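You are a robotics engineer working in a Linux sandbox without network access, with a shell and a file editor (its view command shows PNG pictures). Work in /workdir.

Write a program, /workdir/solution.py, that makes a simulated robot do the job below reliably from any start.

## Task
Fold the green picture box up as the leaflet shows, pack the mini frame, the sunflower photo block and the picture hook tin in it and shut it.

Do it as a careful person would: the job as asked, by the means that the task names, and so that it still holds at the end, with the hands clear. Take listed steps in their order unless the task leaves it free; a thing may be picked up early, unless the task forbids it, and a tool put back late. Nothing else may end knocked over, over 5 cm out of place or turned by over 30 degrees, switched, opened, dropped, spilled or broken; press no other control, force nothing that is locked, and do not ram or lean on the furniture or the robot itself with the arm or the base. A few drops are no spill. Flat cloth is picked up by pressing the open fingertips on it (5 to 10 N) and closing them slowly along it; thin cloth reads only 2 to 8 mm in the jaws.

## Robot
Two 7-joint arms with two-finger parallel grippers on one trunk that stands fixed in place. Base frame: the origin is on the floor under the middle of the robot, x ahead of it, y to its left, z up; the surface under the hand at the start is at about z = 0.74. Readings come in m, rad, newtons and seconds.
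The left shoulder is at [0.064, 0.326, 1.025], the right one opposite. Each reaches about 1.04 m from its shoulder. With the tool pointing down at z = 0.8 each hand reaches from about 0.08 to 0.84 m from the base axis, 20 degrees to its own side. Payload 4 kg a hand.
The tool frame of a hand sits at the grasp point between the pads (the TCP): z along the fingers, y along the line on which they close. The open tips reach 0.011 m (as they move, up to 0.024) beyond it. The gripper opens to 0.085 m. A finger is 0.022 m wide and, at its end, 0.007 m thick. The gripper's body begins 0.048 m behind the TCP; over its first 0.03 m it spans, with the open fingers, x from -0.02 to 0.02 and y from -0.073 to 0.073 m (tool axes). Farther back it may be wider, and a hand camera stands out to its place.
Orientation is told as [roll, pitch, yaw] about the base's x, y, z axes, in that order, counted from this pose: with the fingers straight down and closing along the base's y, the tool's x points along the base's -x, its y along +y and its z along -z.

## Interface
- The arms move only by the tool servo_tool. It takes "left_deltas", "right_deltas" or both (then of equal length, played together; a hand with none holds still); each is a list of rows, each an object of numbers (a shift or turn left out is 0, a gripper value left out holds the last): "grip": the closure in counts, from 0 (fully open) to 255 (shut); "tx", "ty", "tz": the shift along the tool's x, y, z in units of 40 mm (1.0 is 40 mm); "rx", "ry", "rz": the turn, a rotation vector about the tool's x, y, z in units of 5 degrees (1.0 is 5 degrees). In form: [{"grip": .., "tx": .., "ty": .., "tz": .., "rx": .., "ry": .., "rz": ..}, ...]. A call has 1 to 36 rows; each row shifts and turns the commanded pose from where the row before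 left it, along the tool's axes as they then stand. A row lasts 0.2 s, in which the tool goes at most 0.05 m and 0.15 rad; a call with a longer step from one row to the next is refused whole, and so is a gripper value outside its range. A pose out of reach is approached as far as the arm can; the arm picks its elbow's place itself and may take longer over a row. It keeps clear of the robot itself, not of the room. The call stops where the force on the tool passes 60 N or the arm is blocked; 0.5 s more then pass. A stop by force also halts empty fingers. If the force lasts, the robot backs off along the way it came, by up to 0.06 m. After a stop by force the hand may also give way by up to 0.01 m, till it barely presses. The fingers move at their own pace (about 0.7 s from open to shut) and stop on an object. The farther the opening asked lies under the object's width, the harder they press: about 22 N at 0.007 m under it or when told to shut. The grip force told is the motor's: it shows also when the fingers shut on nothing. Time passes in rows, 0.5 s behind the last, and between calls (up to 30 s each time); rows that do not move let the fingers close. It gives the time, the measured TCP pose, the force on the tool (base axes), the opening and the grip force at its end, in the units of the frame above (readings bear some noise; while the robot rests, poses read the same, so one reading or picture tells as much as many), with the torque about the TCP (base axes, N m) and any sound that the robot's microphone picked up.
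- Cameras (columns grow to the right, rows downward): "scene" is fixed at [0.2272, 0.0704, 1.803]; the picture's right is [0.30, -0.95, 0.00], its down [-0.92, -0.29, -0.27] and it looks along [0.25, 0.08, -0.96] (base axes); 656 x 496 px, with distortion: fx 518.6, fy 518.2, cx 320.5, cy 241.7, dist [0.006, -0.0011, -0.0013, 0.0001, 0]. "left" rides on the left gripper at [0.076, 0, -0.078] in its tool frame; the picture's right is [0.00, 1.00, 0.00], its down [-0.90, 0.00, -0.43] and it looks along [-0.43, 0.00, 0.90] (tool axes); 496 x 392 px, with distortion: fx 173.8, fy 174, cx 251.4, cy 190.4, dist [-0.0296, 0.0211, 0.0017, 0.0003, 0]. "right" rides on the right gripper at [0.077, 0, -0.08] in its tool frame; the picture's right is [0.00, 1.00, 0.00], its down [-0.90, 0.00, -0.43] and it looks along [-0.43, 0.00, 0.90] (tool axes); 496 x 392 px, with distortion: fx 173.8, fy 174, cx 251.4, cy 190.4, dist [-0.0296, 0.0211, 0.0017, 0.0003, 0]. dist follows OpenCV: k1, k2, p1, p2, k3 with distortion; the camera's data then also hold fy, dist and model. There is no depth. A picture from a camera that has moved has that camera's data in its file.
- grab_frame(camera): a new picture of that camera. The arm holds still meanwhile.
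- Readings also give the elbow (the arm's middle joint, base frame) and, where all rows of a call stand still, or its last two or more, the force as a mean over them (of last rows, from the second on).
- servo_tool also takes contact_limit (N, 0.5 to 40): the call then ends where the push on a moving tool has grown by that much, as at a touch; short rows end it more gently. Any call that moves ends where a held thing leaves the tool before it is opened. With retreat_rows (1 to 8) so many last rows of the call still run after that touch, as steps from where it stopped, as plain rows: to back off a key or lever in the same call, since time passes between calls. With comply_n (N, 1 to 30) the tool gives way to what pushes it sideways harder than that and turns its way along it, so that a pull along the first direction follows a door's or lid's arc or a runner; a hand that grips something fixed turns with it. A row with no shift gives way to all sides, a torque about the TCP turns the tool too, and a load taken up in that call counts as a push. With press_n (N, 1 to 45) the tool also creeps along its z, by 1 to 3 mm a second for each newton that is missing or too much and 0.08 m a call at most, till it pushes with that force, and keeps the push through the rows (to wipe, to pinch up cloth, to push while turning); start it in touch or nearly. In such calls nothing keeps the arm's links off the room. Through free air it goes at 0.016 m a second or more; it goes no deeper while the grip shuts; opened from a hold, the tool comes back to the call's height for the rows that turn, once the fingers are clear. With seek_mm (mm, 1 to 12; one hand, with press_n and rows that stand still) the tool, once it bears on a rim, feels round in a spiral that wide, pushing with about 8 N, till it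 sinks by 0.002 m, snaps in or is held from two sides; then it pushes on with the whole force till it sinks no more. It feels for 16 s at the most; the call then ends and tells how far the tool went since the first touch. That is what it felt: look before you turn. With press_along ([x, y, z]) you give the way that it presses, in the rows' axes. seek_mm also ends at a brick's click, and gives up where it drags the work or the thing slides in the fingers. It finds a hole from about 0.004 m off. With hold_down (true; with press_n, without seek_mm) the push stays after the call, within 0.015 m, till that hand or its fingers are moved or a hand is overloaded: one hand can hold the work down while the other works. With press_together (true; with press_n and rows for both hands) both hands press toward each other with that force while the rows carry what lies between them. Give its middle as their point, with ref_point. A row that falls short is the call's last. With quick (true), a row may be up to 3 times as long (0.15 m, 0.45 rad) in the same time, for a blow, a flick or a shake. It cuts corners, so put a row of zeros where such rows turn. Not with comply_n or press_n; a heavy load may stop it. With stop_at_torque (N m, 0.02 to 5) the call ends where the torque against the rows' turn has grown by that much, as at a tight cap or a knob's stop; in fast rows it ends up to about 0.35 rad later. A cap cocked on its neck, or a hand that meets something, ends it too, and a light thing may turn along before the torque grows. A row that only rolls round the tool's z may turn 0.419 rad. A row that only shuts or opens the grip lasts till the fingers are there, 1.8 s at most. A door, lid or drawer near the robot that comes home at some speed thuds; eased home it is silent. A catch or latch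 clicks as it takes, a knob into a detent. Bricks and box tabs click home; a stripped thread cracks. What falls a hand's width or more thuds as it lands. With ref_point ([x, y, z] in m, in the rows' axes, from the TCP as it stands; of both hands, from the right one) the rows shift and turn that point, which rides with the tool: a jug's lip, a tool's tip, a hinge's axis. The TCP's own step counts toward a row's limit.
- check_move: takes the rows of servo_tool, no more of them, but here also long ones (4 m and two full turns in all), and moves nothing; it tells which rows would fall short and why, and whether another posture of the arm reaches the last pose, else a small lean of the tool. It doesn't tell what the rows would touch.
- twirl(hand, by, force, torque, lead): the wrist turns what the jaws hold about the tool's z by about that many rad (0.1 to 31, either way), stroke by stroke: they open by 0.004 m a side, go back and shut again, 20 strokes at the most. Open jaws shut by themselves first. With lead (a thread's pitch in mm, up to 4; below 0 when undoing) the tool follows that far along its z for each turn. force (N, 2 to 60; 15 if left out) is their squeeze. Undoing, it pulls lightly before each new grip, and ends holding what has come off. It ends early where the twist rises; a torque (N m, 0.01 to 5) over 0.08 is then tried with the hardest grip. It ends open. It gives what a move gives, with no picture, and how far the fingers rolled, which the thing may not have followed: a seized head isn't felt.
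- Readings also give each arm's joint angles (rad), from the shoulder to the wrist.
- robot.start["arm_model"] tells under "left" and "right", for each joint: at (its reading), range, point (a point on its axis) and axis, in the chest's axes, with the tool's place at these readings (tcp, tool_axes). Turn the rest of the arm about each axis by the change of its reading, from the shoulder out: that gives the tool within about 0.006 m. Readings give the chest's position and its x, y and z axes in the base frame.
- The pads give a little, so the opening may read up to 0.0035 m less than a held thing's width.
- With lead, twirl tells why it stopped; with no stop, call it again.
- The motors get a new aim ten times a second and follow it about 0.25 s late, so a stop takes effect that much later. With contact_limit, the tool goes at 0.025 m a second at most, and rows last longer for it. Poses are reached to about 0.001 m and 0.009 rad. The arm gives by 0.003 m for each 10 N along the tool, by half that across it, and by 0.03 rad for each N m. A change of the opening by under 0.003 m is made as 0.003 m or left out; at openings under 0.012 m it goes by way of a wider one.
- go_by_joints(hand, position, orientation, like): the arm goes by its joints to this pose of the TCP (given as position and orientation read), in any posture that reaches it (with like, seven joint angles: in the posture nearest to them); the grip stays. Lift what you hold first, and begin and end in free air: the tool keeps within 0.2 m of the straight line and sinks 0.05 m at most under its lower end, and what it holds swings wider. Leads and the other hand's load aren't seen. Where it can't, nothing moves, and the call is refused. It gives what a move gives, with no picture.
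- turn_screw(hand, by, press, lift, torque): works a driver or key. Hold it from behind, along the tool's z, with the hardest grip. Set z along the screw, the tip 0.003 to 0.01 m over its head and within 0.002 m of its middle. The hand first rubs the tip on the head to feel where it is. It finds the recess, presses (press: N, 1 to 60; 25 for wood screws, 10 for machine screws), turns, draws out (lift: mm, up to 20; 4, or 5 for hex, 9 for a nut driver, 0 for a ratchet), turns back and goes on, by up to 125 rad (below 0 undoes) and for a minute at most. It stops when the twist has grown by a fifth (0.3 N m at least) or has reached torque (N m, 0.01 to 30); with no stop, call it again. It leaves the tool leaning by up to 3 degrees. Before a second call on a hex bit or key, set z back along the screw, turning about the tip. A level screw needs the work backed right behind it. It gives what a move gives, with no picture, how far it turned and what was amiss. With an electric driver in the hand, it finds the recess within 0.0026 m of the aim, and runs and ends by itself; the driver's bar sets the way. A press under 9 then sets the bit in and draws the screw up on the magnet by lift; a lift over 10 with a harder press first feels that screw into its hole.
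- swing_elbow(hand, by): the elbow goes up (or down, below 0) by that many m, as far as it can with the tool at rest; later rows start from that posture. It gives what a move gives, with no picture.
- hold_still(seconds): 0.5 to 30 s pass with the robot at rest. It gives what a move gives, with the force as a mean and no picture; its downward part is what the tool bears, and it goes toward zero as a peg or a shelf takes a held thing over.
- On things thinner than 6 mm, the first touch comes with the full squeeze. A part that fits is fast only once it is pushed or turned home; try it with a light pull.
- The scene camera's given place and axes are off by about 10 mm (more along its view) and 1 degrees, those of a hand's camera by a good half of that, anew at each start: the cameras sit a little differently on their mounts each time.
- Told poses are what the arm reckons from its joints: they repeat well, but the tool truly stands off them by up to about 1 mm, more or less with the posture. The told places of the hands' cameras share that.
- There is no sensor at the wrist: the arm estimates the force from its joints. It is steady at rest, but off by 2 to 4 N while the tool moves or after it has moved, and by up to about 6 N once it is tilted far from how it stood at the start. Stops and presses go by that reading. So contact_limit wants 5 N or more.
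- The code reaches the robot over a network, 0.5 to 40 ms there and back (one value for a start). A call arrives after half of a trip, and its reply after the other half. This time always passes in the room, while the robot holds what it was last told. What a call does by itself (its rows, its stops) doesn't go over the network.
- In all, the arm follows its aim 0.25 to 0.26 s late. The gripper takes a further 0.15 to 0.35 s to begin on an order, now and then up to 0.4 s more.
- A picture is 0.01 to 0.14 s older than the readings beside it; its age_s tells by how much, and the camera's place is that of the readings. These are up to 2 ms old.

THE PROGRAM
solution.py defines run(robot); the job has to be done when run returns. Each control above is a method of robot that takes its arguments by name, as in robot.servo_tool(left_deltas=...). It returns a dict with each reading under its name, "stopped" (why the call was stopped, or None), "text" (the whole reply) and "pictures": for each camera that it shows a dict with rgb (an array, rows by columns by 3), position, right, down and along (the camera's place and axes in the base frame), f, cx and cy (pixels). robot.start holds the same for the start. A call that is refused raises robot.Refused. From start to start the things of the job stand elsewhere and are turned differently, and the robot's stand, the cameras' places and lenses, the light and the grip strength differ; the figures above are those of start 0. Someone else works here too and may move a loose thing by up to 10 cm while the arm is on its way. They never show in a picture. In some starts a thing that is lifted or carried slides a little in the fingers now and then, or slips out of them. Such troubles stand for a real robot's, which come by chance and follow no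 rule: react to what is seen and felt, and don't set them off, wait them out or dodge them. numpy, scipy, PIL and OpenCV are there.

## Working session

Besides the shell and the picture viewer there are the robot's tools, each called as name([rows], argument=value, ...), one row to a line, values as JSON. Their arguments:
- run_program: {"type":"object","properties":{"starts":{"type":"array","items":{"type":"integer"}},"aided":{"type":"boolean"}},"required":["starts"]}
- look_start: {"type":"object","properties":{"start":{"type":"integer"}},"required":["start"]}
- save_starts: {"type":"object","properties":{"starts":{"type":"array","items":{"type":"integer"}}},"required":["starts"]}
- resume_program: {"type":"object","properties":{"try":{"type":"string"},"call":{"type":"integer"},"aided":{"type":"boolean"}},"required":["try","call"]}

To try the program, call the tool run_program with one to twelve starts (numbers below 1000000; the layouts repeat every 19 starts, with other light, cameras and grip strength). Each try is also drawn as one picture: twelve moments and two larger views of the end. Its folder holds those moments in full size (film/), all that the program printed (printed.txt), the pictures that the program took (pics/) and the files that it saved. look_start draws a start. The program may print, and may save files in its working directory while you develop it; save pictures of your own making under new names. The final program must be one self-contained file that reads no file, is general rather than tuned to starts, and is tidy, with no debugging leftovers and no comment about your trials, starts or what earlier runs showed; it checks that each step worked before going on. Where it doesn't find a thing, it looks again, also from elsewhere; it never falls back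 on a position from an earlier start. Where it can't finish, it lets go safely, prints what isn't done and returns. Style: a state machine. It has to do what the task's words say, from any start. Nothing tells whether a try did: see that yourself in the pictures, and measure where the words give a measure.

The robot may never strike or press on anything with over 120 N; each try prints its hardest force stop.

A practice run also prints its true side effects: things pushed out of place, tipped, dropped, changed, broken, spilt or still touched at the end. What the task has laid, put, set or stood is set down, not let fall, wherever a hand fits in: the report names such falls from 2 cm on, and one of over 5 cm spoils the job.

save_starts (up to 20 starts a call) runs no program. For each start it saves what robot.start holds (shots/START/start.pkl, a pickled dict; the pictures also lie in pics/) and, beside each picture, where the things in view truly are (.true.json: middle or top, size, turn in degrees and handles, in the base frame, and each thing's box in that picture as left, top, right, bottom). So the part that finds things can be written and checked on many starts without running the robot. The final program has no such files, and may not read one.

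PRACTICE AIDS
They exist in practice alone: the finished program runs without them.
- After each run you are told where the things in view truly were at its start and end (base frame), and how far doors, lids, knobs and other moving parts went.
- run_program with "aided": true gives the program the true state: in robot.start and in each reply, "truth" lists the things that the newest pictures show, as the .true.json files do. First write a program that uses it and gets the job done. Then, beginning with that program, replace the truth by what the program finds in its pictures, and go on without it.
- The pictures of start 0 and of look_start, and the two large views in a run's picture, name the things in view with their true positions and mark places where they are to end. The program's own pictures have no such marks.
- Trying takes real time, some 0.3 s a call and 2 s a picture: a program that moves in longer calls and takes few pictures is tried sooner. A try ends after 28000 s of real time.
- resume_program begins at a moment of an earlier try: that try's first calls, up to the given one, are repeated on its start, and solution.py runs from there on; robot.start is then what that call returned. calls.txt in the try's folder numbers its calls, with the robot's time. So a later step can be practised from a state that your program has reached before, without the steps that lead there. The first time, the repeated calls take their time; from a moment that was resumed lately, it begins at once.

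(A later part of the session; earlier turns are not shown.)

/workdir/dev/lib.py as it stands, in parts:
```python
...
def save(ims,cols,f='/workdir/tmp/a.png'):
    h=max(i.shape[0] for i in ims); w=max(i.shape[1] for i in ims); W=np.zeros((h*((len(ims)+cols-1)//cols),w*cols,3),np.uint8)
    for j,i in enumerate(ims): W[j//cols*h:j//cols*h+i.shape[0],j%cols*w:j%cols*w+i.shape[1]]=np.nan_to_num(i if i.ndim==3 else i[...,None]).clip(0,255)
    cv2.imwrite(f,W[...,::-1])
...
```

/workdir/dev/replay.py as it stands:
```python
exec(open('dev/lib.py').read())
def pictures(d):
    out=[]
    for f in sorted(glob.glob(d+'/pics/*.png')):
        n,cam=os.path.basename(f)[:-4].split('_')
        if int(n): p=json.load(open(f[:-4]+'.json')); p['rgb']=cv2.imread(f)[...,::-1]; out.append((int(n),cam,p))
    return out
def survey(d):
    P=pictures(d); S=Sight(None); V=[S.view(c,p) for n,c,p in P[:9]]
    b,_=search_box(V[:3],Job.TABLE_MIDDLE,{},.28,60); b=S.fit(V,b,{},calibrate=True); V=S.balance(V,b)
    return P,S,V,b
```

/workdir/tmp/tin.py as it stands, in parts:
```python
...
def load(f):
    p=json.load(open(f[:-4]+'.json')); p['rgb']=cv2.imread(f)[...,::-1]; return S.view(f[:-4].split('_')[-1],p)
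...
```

```bash
cd /workdir && export OMP_NUM_THREADS=1 OPENBLAS_NUM_THREADS=1; ls runs/064_start2010/pics/*.png | tail -48 | xargs -n1 basename | tr '\n' ' '; cat > tmp/q1.py <<'E'
exec(open('dev/replay.py').read())
P=pictures('runs/064_start2010')
sel=P[-50:-34]
print([(n,c) for n,c,p in sel])
save([cv2.resize(p['rgb'],(496,392)) for n,c,p in sel],4)
E
python3 tmp/q1.py
```

```text
267_left.png 268_right.png 276_scene.png 277_left.png 278_right.png 281_right.png 283_right.png 295_scene.png 296_left.png 297_right.png 300_right.png 302_right.png 310_scene.png 311_left.png 312_right.png 315_right.png 317_right.png 321_scene.png 322_left.png 323_right.png 328_right.png 331_scene.png 332_left.png 333_right.png 336_right.png 338_right.png 342_scene.png 343_left.png 344_right.png 349_right.png 352_scene.png 353_left.png 354_right.png 361_scene.png 362_left.png 363_right.png 370_scene.png 371_left.png 372_right.png 379_scene.png 380_left.png 381_right.png 388_scene.png 389_left.png 390_right.png 397_scene.png 398_left.png 399_right.png [(259, 'right'), (266, 'scene'), (267, 'left'), (268, 'right'), (276, 'scene'), (277, 'left'), (278, 'right'), (281, 'right'), (283, 'right'), (295, 'scene'), (296, 'left'), (297, 'right'), (300, 'right'), (302, 'right'), (310, 'scene'), (311, 'left')]
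```

View /workdir/tmp/a.png

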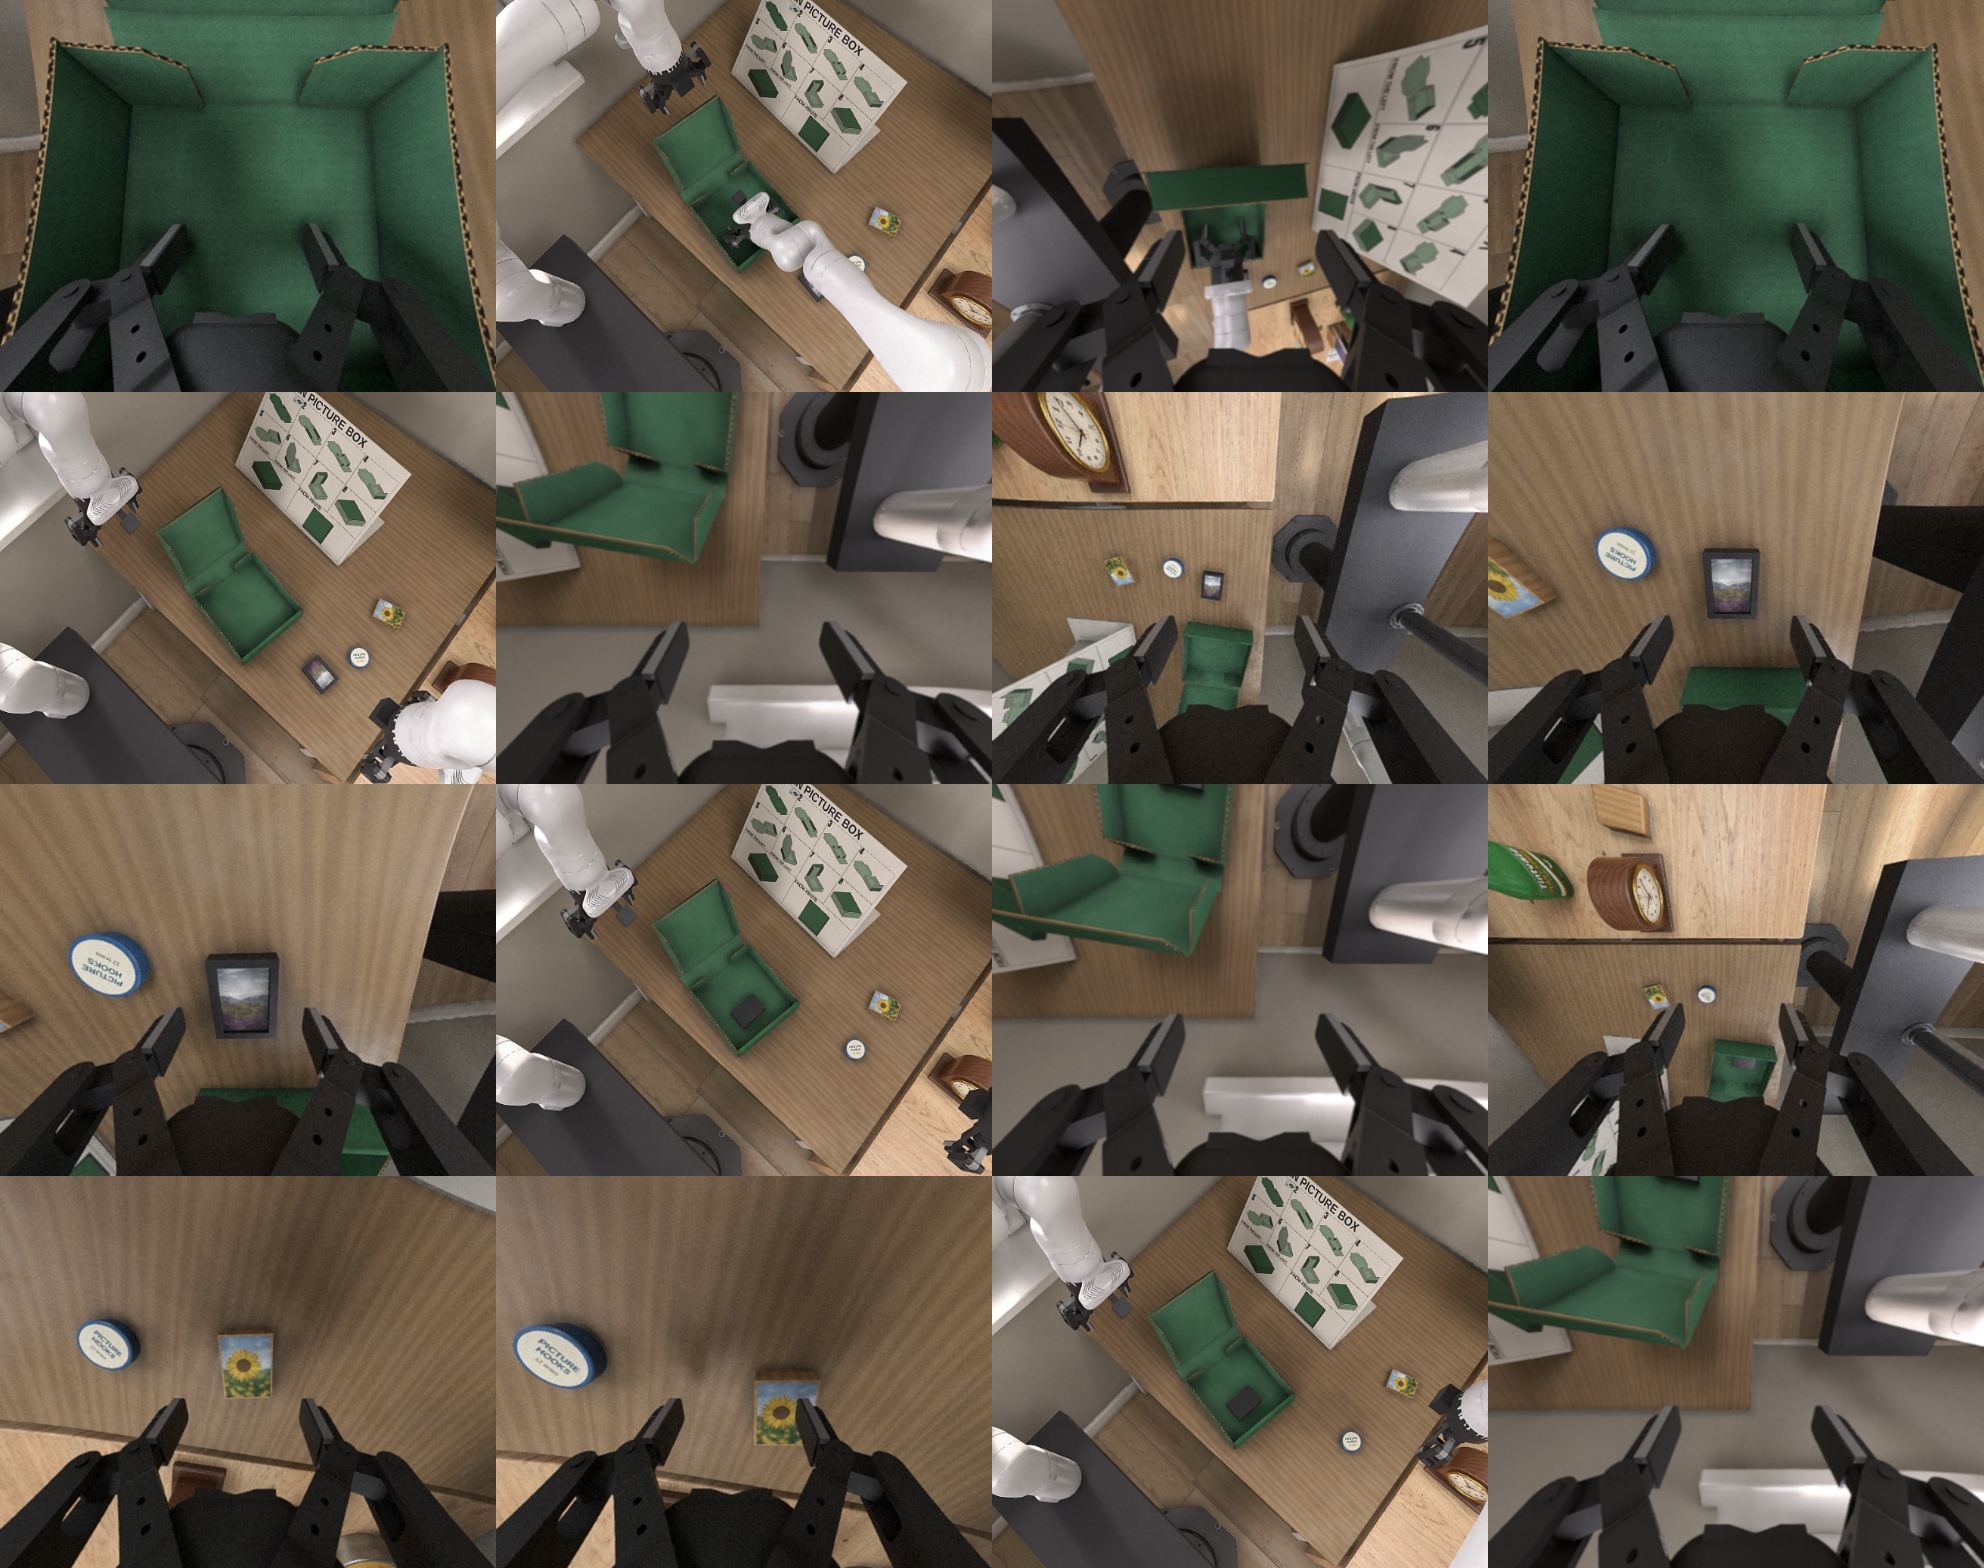

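```bash
cd /workdir && grep -H "Could not" runs/05[0-9]*/printed.txt runs/06*/printed.txt | cut -c1-170; cat src/30_sight.py
```

```text
runs/054_start0/printed.txt:Could not pick them up: the mini frame is not in the jaws
runs/054_start0/printed.txt:Could not shut the lid: stopped in row 8 (left hand): the force on the tool passed its limit at 76 N (the readings are from after the stop); t
runs/054_start0/printed.txt:Could not shut the lid: the lid stands at 12.1 degrees only
runs/054_start0/printed.txt:Could not shut the lid: the lid stands at 12.1 degrees only
runs/054_start0/printed.txt:Could not shut the lid: the lid stands at 12.2 degrees only
runs/054_start0/printed.txt:Could not shut the lid: the lid stands at 11.3 degrees only
runs/054_start12/printed.txt:Could not slide the box within reach of both hands: the right hand does not reach
runs/054_start12/printed.txt:Could not slide the box within reach of both hands: the right hand does not reach
runs/054_start12/printed.txt:Could not shut the lid: the lid stands at 11.0 degrees only
runs/054_start12/printed.txt:Could not shut the lid: the lid stands at 11.0 degrees only
runs/054_start12/printed.txt:Could not shut the lid: the lid stands at 11.0 degrees only
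runs/054_start12/printed.txt:Could not shut the lid: the lid stands at 11.0 degrees only
runs/054_start12/printed.txt:Could not shut the lid: the lid stands at 11.0 degrees only
runs/054_start14/printed.txt:Could not fold the front ears in: stopped in row 4 (right hand): the force on the tool passed its limit at 64 N (the readings are from after 
runs/054_start14/printed.txt:Could not shut the lid: stopped in row 8 (left hand): the force on the tool passed its limit at 69 N (the readings are from after the stop); 
runs/054_start14/printed.txt:Could not shut the lid: the lid stands at 12.6 degrees only
runs/054_start14/printed.txt:Could not shut the lid: the lid stands at 12.6 degrees only
runs/054_start14/printed.txt:Could not shut the lid: the lid stands at 12.6 degrees only
runs/054_start14/printed.txt:Could not shut the lid: the lid stands at 12.1 degrees only
runs/054_start4/printed.txt:Could not fold the near side up: stopped in row 3 (right hand): the arm was blocked; the commanded pose is now the measured one
runs/054_start4/printed.txt:Could not fold the near side up: stopped in row 3 (right hand): the arm was blocked; the commanded pose is now the measured one
runs/054_start4/printed.txt:Could not fold the near side up: stopped in row 3 (right hand): the arm was blocked; the commanded pose is now the measured one
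runs/054_start4/printed.txt:Could not fold the near side up: stopped in row 3 (right hand): the arm was blocked; the commanded pose is now the measured one
runs/054_start4/printed.txt:Could not fold the near side up: stopped in row 3 (right hand): the arm was blocked; the commanded pose is now the measured one
runs/054_start5/printed.txt:Could not fold the near side up: stopped in row 3 (right hand): the arm was blocked; the commanded pose is now the measured one
runs/054_start5/printed.txt:Could not fold the near side up: stopped in row 3 (right hand): the arm was blocked; the commanded pose is now the measured one
runs/054_start5/printed.txt:Could not fold the near side up: stopped in row 3 (right hand): the arm was blocked; the commanded pose is now the measured one
runs/054_start5/printed.txt:Could not fold the near side up: stopped in row 3 (right hand): the arm was blocked; the commanded pose is now the measured one
runs/054_start5/printed.txt:Could not fold the near side up: stopped in row 3 (right hand): the arm was blocked; the commanded pose is now the measured one
runs/054_start9/printed.txt:Could not fold the far wing in: the far wing stands at 73.5 degrees only
runs/054_start9/printed.txt:Could not fold the far wing in: the far wing stands at 73.5 degrees only
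runs/054_start9/printed.txt:Could not fold the far wing in: the far wing stands at 73.5 degrees only
runs/054_start9/printed.txt:Could not fold the far wing in: the far wing stands at 73.5 degrees only
runs/054_start9/printed.txt:Could not fold the far wing in: the far wing stands at 73.5 degrees only
runs/056_start15/printed.txt:Could not lay them in the box: the sunflower photo block is not in the jaws
runs/056_start15/printed.txt:Could not pick them up: the sunflower photo block is not in the jaws
runs/056_start2/printed.txt:Could not fold the far wing in: the far wing stands at 60 degrees only
runs/056_start2/printed.txt:Could not fold the far wing in: the far wing stands at 62 degrees only
runs/056_start2/printed.txt:Could not fold the far wing in: the far wing stands at 62 degrees only
runs/056_start5/printed.txt:Could not fold the near side up: stopped in row 3 (right hand): the arm was blocked; the commanded pose is now the measured one
runs/056_start5/printed.txt:Could not fold the far wing in: the far wing stands at 52 degrees only
runs/056_start5/printed.txt:Could not fold the far wing in: the far wing stands at 68 degrees only
runs/056_start5/printed.txt:Could not fold the far wing in: the far wing stands at 54 degrees only
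runs/056_start9/printed.txt:Could not fold the far wing in: the far wing stands at 58 degrees only
runs/056_start9/printed.txt:Could not fold the far wing in: the far wing stands at 64 degrees only
runs/056_start9/printed.txt:Could not fold the far wing in: the far wing stands at 72 degrees only
runs/057_start21/printed.txt:Could not fold the flap in: the flap stands at 36 degrees only
runs/057_start21/printed.txt:Could not find the things to pack: none of them is to be seen
runs/057_start21/printed.txt:Could not find the things to pack: none of them is to be seen
runs/057_start21/printed.txt:Could not find the things to pack: none of them is to be seen
runs/057_start24/printed.txt:Could not pick them up: the sunflower photo block is not in the jaws
runs/057_start27/printed.txt:Could not pick them up: the mini frame is not in the jaws
runs/057_start27/printed.txt:Could not lay them in the box: the sunflower photo block is not in the jaws
runs/057_start29/printed.txt:Could not find the flat box: the box was moved meanwhile
runs/057_start29/printed.txt:Could not find the flat box: the box was moved meanwhile
runs/057_start29/printed.txt:Could not find the flat box: the box was moved meanwhile
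runs/058_start25/printed.txt:Could not raise the back wall and fold the near wing in: the jaws missed the wing
runs/058_start25/printed.txt:Could not pick them up: the mini frame is no longer there
runs/058_start25/printed.txt:Could not pick them up: the mini frame is no longer there
runs/058_start25/printed.txt:Could not pick them up: the mini frame is no longer there
runs/058_start35/printed.txt:Could not raise the back wall and fold the near wing in: the jaws missed the wing
runs/058_start37/printed.txt:Could not roll the inner wall over and lock its tabs: the inner wall does not lie against the front wall
runs/059_start108/printed.txt:Could not lay them in the box: the sunflower photo block is not in the jaws
runs/059_start108/printed.txt:Could not shut the lid: stopped in row 15 (left hand): the arm was blocked (forearm on something outside); the commanded pose is now the mea
runs/059_start108/printed.txt:Could not shut the lid: stopped in row 15 (left hand): the arm was blocked (forearm on something outside); the commanded pose is now the mea
runs/059_start108/printed.txt:Could not shut the lid: stopped in row 15 (left hand): the arm was blocked (forearm on something outside); the commanded pose is now the mea
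runs/059_start108/printed.txt:Could not shut the lid: stopped in row 15 (left hand): the arm was blocked; the commanded pose is now the measured one
runs/059_start108/printed.txt:Could not shut the lid: stopped in row 15 (left hand): the arm was blocked; the commanded pose is now the measured one
runs/059_start108/printed.txt:Could not shut the lid: stopped in row 15 (left hand): the arm was blocked (forearm on something outside); the commanded pose is now the mea
runs/060_start108/printed.txt:Could not shut the lid: stopped in row 2 (left hand): the arm was blocked; the commanded pose is now the measured one
runs/060_start108/printed.txt:Could not shut the lid: stopped in row 15 (left hand): the arm was blocked; the commanded pose is now the measured one
runs/060_start108/printed.txt:Could not shut the lid: stopped in row 15 (left hand): the arm was blocked; the commanded pose is now the measured one
runs/060_start108/printed.txt:Could not shut the lid: stopped in row 15 (left hand): the arm was blocked (forearm on something outside); the commanded pose is now the mea
runs/060_start108/printed.txt:Could not shut the lid: stopped in row 15 (left hand): the arm was blocked (forearm on something outside); the commanded pose is now the mea
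runs/060_start108/printed.txt:Could not shut the lid: stopped in row 15 (left hand): the arm was blocked (forearm on something outside); the commanded pose is now the mea
runs/061_start108/printed.txt:Could not shut the lid: stopped in row 15 (left hand): the arm was blocked (forearm on something outside); the commanded pose is now the mea
runs/063_start126/printed.txt:Could not find the things to pack: none of them is to be seen
runs/063_start126/printed.txt:Could not find the things to pack: none of them is to be seen
runs/063_start126/printed.txt:Could not find the things to pack: none of them is to be seen
runs/063_start126/printed.txt:Could not find the things to pack: none of them is to be seen
runs/063_start126/printed.txt:Could not find the things to pack: none of them is to be seen
runs/063_start126/printed.txt:Could not find the things to pack: none of them is to be seen
runs/064_start1996/printed.txt:Could not fold the near side up: the near side stands at 0 degrees only
runs/064_start2007/printed.txt:Could not pick them up: the sunflower photo block is no longer there
runs/064_start2010/printed.txt:Could not lay them in the box: the mini frame is not in the jaws
runs/064_start2010/printed.txt:Could not pick them up: the sunflower photo block is no longer there
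runs/064_start2010/printed.txt:Could not find the things to pack: none of them is to be seen
runs/064_start2010/printed.txt:Could not find the things to pack: none of them is to be seen
runs/064_start2010/printed.txt:Could not find the things to pack: none of them is to be seen
runs/064_start2010/printed.txt:Could not find the things to pack: none of them is to be seen
runs/064_start2010/printed.txt:Could not find the things to pack: none of them is to be seen
runs/064_start2010/printed.txt:Could not find the things to pack: none of them is to be seen

# ---------------------------------------------------------------- seeing

GREEN, WOODEN = 0.1, -0.02
WOOD = vec(1.26, 0.98, 0.76)


class View:
    """A picture with its camera. A mount is the camera's shift and turn off its told place."""

    def __init__(self, camera, picture, mount, balance):
        self.camera, self.picture = camera, picture
        self.told = Frame(picture["position"], np.array([picture[key] for key in ("right", "down", "along")]).T)
        self.rgb = np.float32(picture["rgb"] * balance)
        self.remount(mount)

    def remount(self, mount):
        self.eye = self.told.child(mount[:3], Rotation.from_rotvec(mount[3:]).as_matrix())

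    def project(self, points):
        """The pixel of each point; far outside the picture for a point that is out of view."""
        x, y, z = np.moveaxis(self.eye.to_local(points), -1, 0)
        x, y = x / np.maximum(z, 1e-3), y / np.maximum(z, 1e-3)
        k1, k2, p1, p2, k3 = self.picture.get("dist", np.zeros(5))
        square = np.minimum(x * x + y * y, 3.5)
        scale = 1 + square * (k1 + square * (k2 + square * k3))
        x, y = (x * scale + 2 * p1 * x * y + p2 * (square + 2 * x * x),
                y * scale + 2 * p2 * x * y + p1 * (square + 2 * y * y))
        pixels = (self.picture["f"] * x + self.picture["cx"],
                  self.picture.get("fy", self.picture["f"]) * y + self.picture["cy"])
        return np.where((z > 0.02)[..., None], np.stack(pixels, axis=-1), -1e4)

    def colours(self, pixels):
        """The colour at each pixel, NaN outside the picture."""
        if not pixels.size:
            return np.zeros((*pixels.shape[:-1], 3))
        rows = np.float32(pixels).reshape(len(pixels), -1, 2)
        colours = cv2.remap(self.rgb, rows, None, cv2.INTER_LINEAR, borderValue=(np.nan,) * 3)
        return colours.reshape(*pixels.shape[:-1], 3)

    def colours_at(self, points):
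        return self.colours(self.project(points))


def greenness(colours):
    red, green, _ = np.moveaxis(colours, -1, 0)
    return (green - red) / (green + red + 20)


def tint(colours):
    """How much redder and how much yellower than the table's wood the colours are."""
    red, green, blue = np.moveaxis(colours / WOOD, -1, 0)
    return (red - green) / (red + green + 10), (green - blue) / (green + blue + 10)


def is_wooden(colours):
    """Whether the colours are the table's, from cool shade to warm sunlight."""
    redder, yellower = tint(colours)
    return (np.abs(redder - yellower / 2) < 0.03) & (np.abs(yellower - 0.035) < 0.08)


Rim = namedtuple("Rim", "name points normals clear")


def visible_rim(view, frames, name, margin=0.004):
    """The part of a panel's outline that no panel hides; clear tells where none lies behind it."""
    frame, eye = frames[name], view.eye.origin
    points, normals = RIMS[name]
    points = points + vec(0, 0, np.copysign(CARD / 2, frame.to_local(eye)[2]))
    rays = frame.to_local(eye) - points
    facing = np.abs(rays[:, 2]) > 0.08 * np.linalg.norm(rays, axis=1)
    seen = facing & (first_hit(frames, eye, frame.to_base(points - 0.001 * normals)) > 0.995)
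    clear = np.isinf(first_hit(frames, eye, frame.to_base(points + margin * normals)))
    return Rim(name, points[seen], normals[seen], clear[seen])


def across(view, frame, rim):
    """The pixel of each rim point, and the direction in the picture that leads off the panel."""
    pixels = view.project(frame.to_base(rim.points))
    along = view.project(frame.to_base(rim.points + 0.001 * np.cross(rim.normals, (0, 0, 1)))) - pixels
    outward = view.project(frame.to_base(rim.points + 0.001 * rim.normals)) - pixels
    square = along[:, ::-1] * (1, -1) / (np.linalg.norm(along, axis=1, keepdims=True) + 1e-9)
    return pixels, square * np.sign(np.sum(square * outward, axis=1, keepdims=True))


Match = namedtuple("Match", "view name points pixels directions")


def match_rim(view, frames, name, reach):
    """Finds where the green ends, within reach pixels of the panel's outline."""
    rim = visible_rim(view, frames, name)
    pixels, directions = across(view, frames[name], rim)
    steps = np.arange(-reach - 3, reach + 3.1, 0.5)
    colours = view.colours(pixels[:, None] + steps[:, None] * directions[:, None])
    excess, green = colours[..., 1] - colours[..., 0], greenness(colours)
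    drop = np.nan_to_num(excess[:, 3:-7] - excess[:, 7:-3])
    real = (green[:, :-12] > GREEN) & (green[:, 12:] < WOODEN)
    best = np.argmax(drop[:, 1:-1] * real, axis=1)
    rows = np.arange(len(best))
    before, peak, behind = (drop[rows, best + index] for index in range(3))
    found = rim.clear & real[rows, best] & (peak >= np.maximum(before, behind)) & (peak > 8)
    shift = steps[best + 6] + 0.25 * (before - behind) / np.minimum(before - 2 * peak + behind, -1e-3)
    return Match(view, name, rim.points[found], (pixels + shift[:, None] * directions)[found], directions[found])


def outlines(view, frames):
    """A mask of where the outlines of these panels lie in the picture."""
    mask = np.zeros(view.rgb.shape[:2], np.uint8)
    for name, frame in frames.items():
        rim = visible_rim(view, frames, name)
        along = 0.003 * np.cross(rim.normals, (0, 0, 1))
        strokes = view.project(frame.to_base(np.stack([rim.points - along, rim.points + along], axis=1)))
        cv2.polylines(mask, np.int32(strokes[(np.abs(strokes) < 1e3).all(axis=(1, 2))].round()), False, 1, 3)
    return mask


def edge_evidence(view, explained, frames, name):
    """How well the panel's outline shows. An edge counts for it unless another panel explains it."""
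    rim = visible_rim(view, frames, name)
    if not len(rim.points):
        return 0
    pixels, directions = across(view, frames[name], rim)
    distances = np.linalg.norm(frames[name].to_base(rim.points) - view.eye.origin, axis=1, keepdims=True)
    slack = directions * (2 + 0.0015 * view.picture["f"] / distances)
    pixels = np.float32(pixels[:, None] + np.linspace(-1, 1, 9)[:, None] * slack[:, None])
    colours = view.colours(pixels)
    green = greenness(colours)
    edge = np.clip((green[:, 0] - green.min(axis=1) - 0.06) / 0.12, 0, 1)
    card, wood = green[:, 0] > GREEN, np.hypot(*tint(colours[:, 0])) < 0.06
    own = ~cv2.remap(explained, pixels, None, cv2.INTER_NEAREST).any(axis=1)
    off_crease = rim.points[:, 1] > 0.001
    return np.nansum(off_crease * (card * edge * own - 0.5 * rim.clear * (card * (1 - edge) + wood)))


def moved(box, x, y, yaw):
    return box.child((x, y, 0), rot_z(yaw))


def search_box(views, box, folds, reach, turn):
    """The box's rough place, within reach and turn of the given one, and how much of it shows."""
    frames = panel_frames(box, folds)
    shifts = 0.014 * np.arange(-(reach // 0.014), reach // 0.014 + 1)
    shifts = np.stack(np.meshgrid(shifts, shifts, [0]), axis=-1).reshape(-1, 1, 3)
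    probes = []
    for view in views:
        rims = [visible_rim(view, frames, name, 0.012) for name in PANELS]
        pair = [np.vstack([frames[rim.name].to_base(rim.points + off * rim.normals)[rim.clear] for rim in rims])[::4]
                for off in (-0.012, 0.012)]
        probes.append((view, *map(box.to_local, pair)))
    found = []
    for yaw in range(-turn, turn + 1, 4):
        turned = moved(box, 0, 0, yaw)
        hits = np.hstack([(greenness(view.colours_at(turned.to_base(inner) + shifts)) > GREEN)
                          & (greenness(view.colours_at(turned.to_base(outer) + shifts)) < WOODEN)
                          for view, inner, outer in probes]).mean(axis=1)
        if yaw == 0:
            hits[len(hits) // 2] *= 1.1
        found.append((Frame(turned.origin + shifts[hits.argmax(), 0], turned.axes), hits.max()))
    return max(found, key=lambda entry: entry[1])


def measure_folds(views, box, folds, groups):
    """The folds, with the angle that shows best for each group of creases."""
    unsure = carried_by(sum(groups, ()))
    sure = {name: frame for name, frame in panel_frames(box, folds).items() if name not in unsure}
    masked = [(view, outlines(view, sure)) for view in views]
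    for group in groups:
        choices = [{**folds, **dict.fromkeys(group, angle)} for angle in range(0, 111, 2)]
        scores = [sum(edge_evidence(view, mask, frames, name) for view, mask in masked for name in carried_by(group))
                  for frames in (panel_frames(box, choice) for choice in choices)]
        folds = choices[np.convolve(np.pad(scores, 1, "edge"), (1, 2, 1), "valid").argmax()]
    return folds


def lid_is_shut(views, box):
    """Whether the white border that is printed on the lid shows, and shows level with the walls."""
    points, normals = points_on(LID_BORDER)
    probes = points + np.multiply.outer((0, -0.005, 0.005), normals) - vec(0, 0, CARD / 2)
    found = []
    for back, slope in product(range(82, 93, 2), range(160, 186)):
        lid = panel_frames(box, {"back wall": back, "lid": slope - back})["lid"]
        red = np.hstack([view.colours_at(lid.to_base(probes))[..., 0] for view in views]) + 5
        found.append((np.nanmean(np.clip(red[0] / red[1:].max(axis=0) - 1.1, 0, 1)), slope))
    contrast, slope = max(found)
    return contrast > 0.15 and slope >= 178


class Sight:
    """Takes pictures, knows how each camera is off, and fits the box's model to what they show."""

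    def __init__(self, arms):
        self.arms = arms
        self.mounts = {camera: np.zeros(6) for camera in CAMERAS}
        self.balances = {camera: np.ones(3) for camera in CAMERAS}

    def view(self, camera, picture):
        return View(camera, picture, self.mounts[camera], self.balances[camera])

    def look(self, *cameras):
        return [self.view(camera, self.arms.picture(camera)) for camera in cameras]

    def balance(self, views, blank):
        """Takes each camera's colour cast out, by the wood round the flat box."""
        ring = blank.to_base([(x, y, 0) for x in (-0.16, 0.16) for y in np.arange(-0.2, 0.4, 0.005)]
                             + [(x, y, 0) for y in (-0.225, 0.4) for x in np.arange(-0.15, 0.15, 0.005)])
        for camera in CAMERAS:
            colours = np.vstack([view.colours_at(ring) for view in views if view.camera == camera])
            wood = colours[greenness(colours) < 2 * WOODEN]
            if len(wood) > 20:
                self.balances[camera] *= WOOD / np.median(wood / wood.mean(axis=1, keepdims=True), axis=0)
        return [self.view(view.camera, view.picture) for view in views]

    def fit(self, views, box, folds, names=tuple(PANELS), calibrate=False):
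        """The box's place at which the named panels fit best. To calibrate, the mounts are fitted too."""
        cameras = CAMERAS if calibrate else ()
        spread = np.ravel([np.repeat((0.012, 0.02) if camera == "scene" else (0.006, 0.012), 3) for camera in cameras])

        def misses(values):
            self.mounts.update(zip(cameras, values[3:].reshape(-1, 6)))
            for view in views:
                view.remount(self.mounts[view.camera])
            frames = panel_frames(moved(box, *values[:3]), folds)
            off = [np.sum((view.project(frames[name].to_base(points)) - pixels) * directions, axis=1)
                   for view, name, points, pixels, directions in matches if len(points)]
            return np.concatenate([*off, values[:3] / (0.01, 0.01, 3), values[3:] / spread / 2])

        for reach in (16, 8, 4, 2):
            matches = [match_rim(view, panel_frames(box, folds), name, reach) for view in views for name in names]
            start = np.r_[0, 0, 0, np.ravel([self.mounts[camera] for camera in cameras])]
            values = least_squares(misses, start, loss="soft_l1", f_scale=reach / 6, x_scale="jac").x
            misses(values)
            box = moved(box, *values[:3])
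        return box
```

```bash
cd /workdir && cat src/35_room.py src/90_dev.py dev/res.py mk.sh fin.sh; ls runs/064_start2010/film; ls shots | head -30
```

```text
# ---------------------------------------------------------------- the room

def oblong_distance(frame, half_sizes, points):
    """How far the points lie outside an oblong on the table, seen from above."""
    beyond = np.abs(frame.to_local(points)[..., :2]) - half_sizes
    return np.linalg.norm(np.maximum(beyond, 0), axis=-1) + np.minimum(beyond.max(axis=-1), 0)


class Room:
    """A map of the table: its front edge, the wall to its left, and what stands on it."""

    CELL = 0.004
    CORNER = vec(0.16, -0.6)
    GRID = np.stack(np.meshgrid(np.arange(CORNER[0], 1.05, CELL), np.arange(CORNER[1], 0.9, CELL), [TABLE_Z],
                                indexing="ij"), axis=-1)[:, :, 0]

    def __init__(self, views, blank, things):
        self.things = things
        colours = np.array([view.colours_at(self.GRID) for view in views])
        known = np.uint8(self.to_things(self.GRID, things) < 0.012)
        for name, frame in panel_frames(blank, {}).items():
            cv2.fillConvexPoly(known, self.cells(frame.to_base(HULLS[name][0]))[:, ::-1], 1)
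        known = cv2.dilate(known, np.ones((5, 5), np.uint8)) > 0
        around = np.where(known[..., None], np.nan, colours)
        self.edge = self.find_edge(around, blank)
        self.wall = self.find_wall(around, blank)
        x, y = self.GRID[:, 0, 0], self.GRID[0, :, 1]
        wooden = is_wooden(colours).sum(axis=0) > 0.2 * np.isfinite(colours[..., 0]).sum(axis=0)
        taken = np.uint8(~wooden & ~known & (x[:, None] > self.edge + 0.01))
        taken = cv2.morphologyEx(taken, cv2.MORPH_CLOSE, np.ones((3, 3), np.uint8))
        taken = cv2.morphologyEx(taken, cv2.MORPH_OPEN, np.ones((6, 6), np.uint8))
        taken[:, y > self.wall] = 1
        outside, inside = (cv2.distanceTransform(mask, cv2.DIST_L2, 5) for mask in (1 - taken, taken))
        self.distances = (outside - inside) * self.CELL

    def cells(self, points):
        cells = np.round((points[..., :2] - self.CORNER) / self.CELL)
        return np.int32(np.clip(cells, 0, np.array(self.GRID.shape[:2]) - 1))

    def find_edge(self, colours, blank):
        """The edge is the one line in front of the box that all views see in the same place."""
        shades = np.log(colours + 10)
        steps = (shades[:, 2:] - shades[:, :-2])[:, :, np.abs(self.GRID[0, :, 1] - blank.origin[1] - 0.05) < 0.42]
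        lines = np.nan_to_num(np.minimum(np.linalg.norm(steps, axis=-1), 0.3)).sum(axis=2)
        lines = np.log((lines + 1) / (np.isfinite(steps[..., 0]).sum(axis=2) + 20)).mean(axis=0)
        lines -= np.convolve(lines, np.ones(9) / 9, "same")
        x = self.GRID[1:-1, 0, 0]
        return x[np.argmax(lines * (x > 0.19) * (x < blank.origin[0] - 0.05))]

    def find_wall(self, colours, blank):
        """The wall begins at the line to the left of the box where the wood's warm colour ends."""
        warmth = sum(tint(colours[:, np.abs(self.GRID[:, 0, 0] - self.edge - 0.2) < 0.18]))
        lines = np.nansum(np.clip(warmth[..., :-4] - warmth[..., 4:], -0.08, 0.08), axis=(0, 1))
        y = self.GRID[0, 4:, 1]
        return y[np.argmax(lines * (y > blank.origin[1] + 0.3))]

    def to_others(self, points):
        """How far the points are from the wall and from what is not part of the job."""
        cells = self.cells(points)
        return self.distances[cells[..., 0], cells[..., 1]]

    def to_things(self, points, names):
        """How far the points are from the named things to pack."""
        return np.min([np.ones(points.shape[:-1])]
                      + [oblong_distance(self.things[name], vec(THINGS[name].width, THINGS[name].length) / 2, points)
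                         for name in names], axis=0)

# ======================= development harness
import pickle, time, sys, traceback
np.set_printoptions(precision=4, suppress=True, linewidth=200)
TN = {'near side':'left side','far side':'right side','near front ear':'left front ear','far front ear':'right front ear','near back ear':'left back ear','far back ear':'right back ear','front wall':'front wall','wall top':'wall top','inner wall':'inner wall','back wall':'back wall','lid':'lid','near wing':'left lid wing','far wing':'right lid wing','flap':'lid flap'}
SH = {'left side':'Ns','right side':'Fs','left front ear':'NF','right front ear':'FF','left back ear':'NB','right back ear':'FB','front wall':'fw','wall top':'wt','inner wall':'iw','back wall':'bw','lid':'lid','left lid wing':'Nw','right lid wing':'Fw','lid flap':'fl'}
TRUTH = {}; NOW = {}; LOG = []; PICS = []; LINES = []; LOCS = []; JOB = []; NCALL = [0]; CHEAT = [False]; STATES = []
def say(o): LINES.append(o)
def note(rep):
    NOW.clear()
    for t in rep.get('truth', []) or []:
        n = t['name'].replace('green picture box', 'box').replace('box ', ''); TRUTH[n] = NOW[n] = t
def truebox():
    b = TRUTH['box']; c = np.array(b['centre']); ys = []
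    for n, a in (('left side',180),('right side',0),('front wall',-90),('back wall',90)):
        if n in NOW:
            d = np.array(NOW[n]['pivot'])-c; ys.append((np.degrees(np.arctan2(d[1], d[0]))-a-b['yaw']+180) % 360-180)
    return Frame((c[0], c[1], 0.74), rot_z(b['yaw']+np.clip(np.mean(ys+[0]),-.5,.5)))
LAST = {}
def changed(k, v, tol=0.9):
    if np.abs(np.array(LAST.get(k, 0))-v).max() > tol: LAST[k] = v; return True
def tstate():
    o = ''
    if 'box' in NOW and changed('box', np.r_[np.array(NOW['box']['centre'])*1000, NOW['box']['yaw'], NOW['box']['tilt']]): b = NOW['box']; o += f"box={b['centre'][0]:.3f},{b['centre'][1]:.3f},{b['centre'][2]:.3f},{b['yaw']:.0f},{b['tilt']} "
    return o + ' '.join(f"{k}={NOW[n]['now']:.0f}" for n, k in SH.items() if n in NOW and changed(k, NOW[n]['now']))
_call = Arms.call; _locate = Job.locate
def where():
    f = sys._getframe(2); names = []
    while f:
        if type(f.f_locals.get('self')).__name__ in ('Job', 'Hands') or f.f_code.co_name == 'experiment': names.append(f'{f.f_code.co_name}:{f.f_lineno}')
        f = f.f_back
    return names[0] if names else ''
def call(self, tool, **a):
    NCALL[0] += 1; rep = _call(self, tool, **a); note(rep)
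    o = f"{NCALL[0]} {rep['t']:.0f}s {where()} " + tstate()
    for h in HANDS:
        if h+'_deltas' in a or a.get('hand') == h:
            B = truebox() if 'box' in TRUTH else (JOB[0].hands.box or TABLE)
            p = B.to_local(self.spot(h))*1000; F = B.axes.T @ self.push(h)
            o += f" |{h[0]} {p[0]:.1f},{p[1]:.1f},{p[2]:.1f} F{F[0]:.0f},{F[1]:.0f},{F[2]:.0f} g{self.gap(h)*1000:.1f}"
    say(o)
    for l in rep['text'].split('\n'):
        if not l.startswith(('t:', 'left_', 'right_', 'chest', 'left joints', 'right joints', 'truth', 'stops so far')): say(f"   >> {l[:230]} {rep['left_joint angles'] if 'left hand' in l else ''} {rep['right_joint angles'] if 'right hand' in l else ''}")
    LOG.append((NCALL[0], {k: v for k, v in rep.items() if k != 'pictures'}, dict(self.commanded), a, where()))
    return rep
def picture(self, cam):
    rep = self.robot.grab_frame(camera=cam); note(rep); NCALL[0] += 1; t = tstate()
    if t: say(f"{NCALL[0]} pic {cam} {t}")
    PICS.append((NCALL[0], cam, where(), rep['pictures'][cam], dict(NOW), {k: v for k, v in self.reading.items() if k not in ('pictures','text','truth')}))
    return rep['pictures'][cam]
def fr(b): return b and (b.origin, b.axes)
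def locate(self, *creases):
    before = fr(self.hands.box), dict(self.folds); n = len(PICS)
    views = _locate(self, *creases); b = self.hands.box
    names = list(dict.fromkeys(sum((c if isinstance(c, tuple) else (c,) for c in creases), ())))
    o = f"{NCALL[0]} LOC {b.origin[0]:.4f},{b.origin[1]:.4f},{b.yaw:.1f}"; tb = None; tf = {}
    if 'box' in TRUTH:
        tb = truebox(); e = tb.to_local(b.origin)*1000; o += f" err {e[0]:.1f},{e[1]:.1f},{b.yaw-tb.yaw:.1f}"; tf = {k: TRUTH[v]['now'] for k, v in TN.items() if v in TRUTH}
    say(o + ''.join(f" {SH[TN[k]]}={self.folds[k]:.0f}" + (f"/{tf[k]:.0f}" if k in tf else '') for k in names))
    LOCS.append(dict(call=NCALL[0], pics=(n, len(PICS)), before=before, creases=creases, after=(fr(b), dict(self.folds)), true=(fr(tb), tf)))
    if CHEAT[0] and tb:
        self.folds.update({k: tf[k] for k in names if k in tf})
        if np.linalg.norm(e) > 3 or abs(b.yaw-tb.yaw) > 1: self.hands.box = tb
    return views
Arms.call = call; Arms.picture = picture; Job.locate = locate
def snapshot(j):
    return dict(box=fr(j.hands.box), folds=dict(j.folds), holder=j.hands.holder, packed=set(j.packed), mounts=dict(j.sight.mounts), balances={k: v.copy() for k, v in j.sight.balances.items()}, clicked=j.arms.clicked,
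                aims={h: tuple(a) for h, a in j.arms.aims.items()}, commanded=dict(j.arms.commanded), room=j.room and dict(j.room.__dict__, things={k: fr(v) for k, v in j.room.things.items()}))
def wrap_state(st):
    inner = getattr(Job, st.name.lower())
    def outer(job):
        if st in STOP: return State.DONE
        if SKIP and st is not SKIP[0]: return SKIP[0]
        SKIP.clear(); say(f'== {st.name} try {job.attempt} after call {NCALL[0]}'); STATES.append((st.name, NCALL[0], snapshot(job)))
        try: return inner(job)
        except Exception as e: say(f'!! {e}'); raise
    setattr(Job, st.name.lower(), outer)
STOP = []; SKIP = []
for _s in list(State)[:-1]: wrap_state(_s)
def restore(j, s):
    j.hands.box = Frame(*s['box']); j.folds = s['folds']; j.hands.holder = s['holder']; j.packed = s['packed']; j.sight.mounts = s['mounts']; j.sight.balances = s['balances']; j.arms.clicked = s['clicked']
    j.arms.aims = {h: Aim(*a) for h, a in s['aims'].items()}; j.arms.commanded = s['commanded']
    j.room = Room.__new__(Room); j.room.__dict__.update(s['room']); j.room.things = {k: Frame(*v) for k, v in s['room']['things'].items()}
def experiment(j): j.run()
RESUME = None
def run(robot):
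    note(robot.start); j = Job(robot); JOB.append(j)
    if RESUME:
        import base64, zlib
        name, NCALL[0], s = pickle.loads(zlib.decompress(base64.b64decode(RESUME))); restore(j, s); SKIP.append(State[name])
    try: experiment(j)
    except Exception: print(traceback.format_exc()[-900:])
    finally:
        for n, v in (('log', LOG), ('pics', PICS), ('locs', LOCS), ('states', STATES)): pickle.dump(v, open(n+'.pkl', 'wb'))
        open('trace.txt', 'w').write('\n'.join(LINES)+'\n')
        print('final', ' '.join(f"{k}={TRUTH[n]['now']:.0f}" for n, k in SH.items() if n in TRUTH))
# res.py RUN STATE [k] : writes tmp/resume.py with the job's state before that state's k-th entry
import sys,glob,pickle,base64,zlib
d=glob.glob(f'runs/{sys.argv[1]}')[0]; S=[s for s in pickle.load(open(d+'/states.pkl','rb')) if s[0]==sys.argv[2]][int((sys.argv[3:] or [0])[0])]
r=S[2]['room']; r['distances']=r['distances'].clip(-.02,.1).round(3).astype('float16')
open('tmp/resume.py','w').write(f'\nRESUME = {base64.b64encode(zlib.compress(pickle.dumps(S)))!r}\n'); print(d,'call',S[1])
#!/bin/bash
cd /workdir; cat src/[0-8]*.py src/90_dev.py "$@" > solution.py; python3 -m py_compile solution.py; date
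#!/bin/bash
cd /workdir; cat src/[0-8]*.py > solution.py; python3 -m py_compile solution.py; wc -l solution.py; date
00_0s.png
01_63s.png
02_108s.png
03_179s.png
04_265s.png
05_371s.png
06_452s.png
07_589s.png
08_684s.png
09_748s.png
10_789s.png
11_838s.png
0
1
10
11
12
13
14
15
16
17
18
2
3
4
5
6
7
8
9
```

```bash
cd /workdir && export OMP_NUM_THREADS=1 OPENBLAS_NUM_THREADS=1; ls -d runs/05[78]*/states.pkl runs/06[01]*/states.pkl; python3 - <<'E'
import pickle
d='runs/058_start31'
import glob
for d in sorted(glob.glob('runs/058*')):
    S=pickle.load(open(d+'/states.pkl','rb'))
    print(d,[(s[0],s[1]) for s in S if s[0]=='CHOOSE'][:1])
P=pickle.load(open(d+'/pics.pkl','rb'))
for k,v in P[0][4].items():
    if 'pivot' not in v: print(k,v)
E
cat src/50_hands.py | sed -n 1,90p
```

```text
runs/057_start20/states.pkl
runs/057_start21/states.pkl
runs/057_start24/states.pkl
runs/057_start26/states.pkl
runs/057_start27/states.pkl
runs/057_start28/states.pkl
runs/057_start29/states.pkl
runs/057_start30/states.pkl
runs/058_start19/states.pkl
runs/058_start21/states.pkl
runs/058_start25/states.pkl
runs/058_start29/states.pkl
runs/058_start31/states.pkl
runs/058_start33/states.pkl
runs/058_start35/states.pkl
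runs/058_start37/states.pkl
runs/060_start108/states.pkl
runs/061_start108/states.pkl
runs/058_start19 [('CHOOSE', 241)]
runs/058_start21 [('CHOOSE', 237)]
runs/058_start25 [('CHOOSE', 252)]
runs/058_start29 [('CHOOSE', 235)]
runs/058_start31 [('CHOOSE', 242)]
runs/058_start33 [('CHOOSE', 230)]
runs/058_start35 [('CHOOSE', 251)]
runs/058_start37 [('CHOOSE', 253)]
box {'name': 'green picture box', 'centre': [0.528, 0.163, 0.741], 'size': [0.193, 0.203, 0.003], 'yaw': 6.0, 'tilt': 0, 'foot_top_z': [0.74, 0.743]}
mini frame {'name': 'mini frame', 'centre': [0.666, -0.154, 0.748], 'size': [0.054, 0.076, 0.016], 'yaw': 20.0, 'tilt': 0, 'foot_top_z': [0.74, 0.756]}
inside {'name': 'green picture box inside', 'top': [0.528, 0.165, 0.743], 'size': [0.166, 0.166], 'yaw': 6.0}
sunflower photo block {'name': 'sunflower photo block', 'centre': [0.5, -0.125, 0.748], 'size': [0.052, 0.072, 0.016], 'yaw': 136.0, 'tilt': 0, 'foot_top_z': [0.74, 0.756]}
picture hook tin {'name': 'picture hook tin', 'centre': [0.443, -0.233, 0.748], 'size': [0.051, 0.051, 0.016], 'yaw': -172.0, 'tilt': 0, 'foot_top_z': [0.74, 0.756]}

# ---------------------------------------------------------------- handwork

class Crease:
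    """A level crease and the open hand that works on its panel with the outer finger's pad.

    The frame lies on the table under the crease, and its x points to the flat panel's edge.
    """

    def __init__(self, frame, hand, camera_side, length):
        self.frame, self.hand, self.camera_side, self.length = frame, hand, camera_side, length
        self.pad = 0, camera_side * OPEN / 2, 0

    def at(self, out, z, force=(0, 0), pitch=3):
        axes = rot_y(pitch) @ down(90 * self.camera_side)
        return self.frame.aim((out, 0, z), axes, OPEN, self.pad, (force[0], 0, force[1]))

    def before_edge(self, z):
        return self.at(self.length + 0.009, z)

    def on_arc(self, angle, radius, inward=0, onward=0, z=0, pitch=3):
        """The tip on the panel at that angle, pushing toward the crease and around it."""
        force = -inward * cos(angle) - onward * sin(angle), onward * cos(angle) - inward * sin(angle)
        return self.at(radius * cos(angle), radius * sin(angle) + z, force, pitch)


class Hands:
    """The motions on the box, each in the box's frame. A side is -1 (near) or 1 (far).

    Card springs back to about 0.6 of the angle at which it was held, so whatever has to stand
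    square by itself is bent far over and kept there for a while.
    """

    SETTING_TIME = 8

    def __init__(self, arms, box=None):
        self.arms = arms
        self.box = box
        self.holder = None

    def press_aim(self, hand, x, y, z, force=(0, 0, 0)):
        """The open fingertips on the box's floor, with the hand leaning out of the other's way."""
        end = 1 if hand == LEFT else -1
        for twist in range(0, 41, 5):
            axes = rot_z(end * twist) @ rot_x(-end * 30) @ down(-90 * end)
            if self.arms.models[hand].stretch(self.box.aim((x, y + end * twist / 2000, 0), axes)) < 0.705:
                break
        return self.box.aim((x, y + end * twist / 2000, z), axes, OPEN, (-HALF_FINGER_WIDTH, 0, 0), force)

    def hold(self, hand, x, y, force):
        self.arms.travel(hand, self.press_aim(hand, x, y, 0.012), 0.1)
        self.arms.bear_down(hand, self.press_aim(hand, x, y, CARD - 0.001, force))
        self.holder = hand

    def release(self, height=0.09):
        if self.holder:
            hand, self.holder = self.holder, None
            self.arms.let_up(hand, height)

    def stand_by(self, hand):
        """Takes the hand to its own end of the box."""
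        y, lean = (0.14, 0) if hand == LEFT else (-0.19, 15)
        aim = self.box.aim((0, y, 0.13), rot_x(lean) @ down(0), OPEN)
        self.arms.travel(hand, self.arms.models[hand].within_reach(aim), 0.11)

    def catch_edge(self, crease, push):
        """Slides a fingertip over the table against the panel's edge. Tells the edge's radius."""
        edge = crease.length
        self.arms.go(crease.hand, crease.before_edge(-0.001), crease.at(edge + 0.005, -0.001, (0, -5)),
                     crease.at(edge - 0.002, -0.001, (-4, -5)), crease.at(edge - 0.002, -0.001, (-push - 2, -5)),
                     step=0.004)
        return crease.frame.to_local(self.arms.spot(crease.hand, crease.pad))[0] - 0.0015

    def side_crease(self, side, y=0):
        return Crease(self.box.child((side * SIDE_X, y, 0), rot_z(90 - 90 * side)), LEFT, side, WALL)

    def pry_side(self, side, push):
        """Breaks a side's crease, lifting the side by the grip of a pad on its edge."""
        arms, crease = self.arms, self.side_crease(side)
        arms.travel(LEFT, crease.before_edge(0.012), 0.07)
        idle = arms.push(LEFT)
        radius = self.catch_edge(crease, push)
        arms.go(LEFT, *(crease.at(radius, z, (-push, 0)) for z in (0, 0.001, 0.002, 0.003)))
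        push += np.clip(push - (idle - arms.push(LEFT)) @ crease.frame.axes[:, 0], -2, 5)
        arms.go(LEFT, *(crease.on_arc(angle, radius, push, 6 * ramp(angle, 0, 14))
                        for angle in (4, 6, 8, 10, 13, 16, 20, 24, 28, 32, 36)))
        arms.go(LEFT, crease.on_arc(14, WALL), crease.at(WALL + 0.007, 0.012), crease.at(WALL + 0.007, 0.07),
                step=0.015)

    def fold_side(self, side):
```

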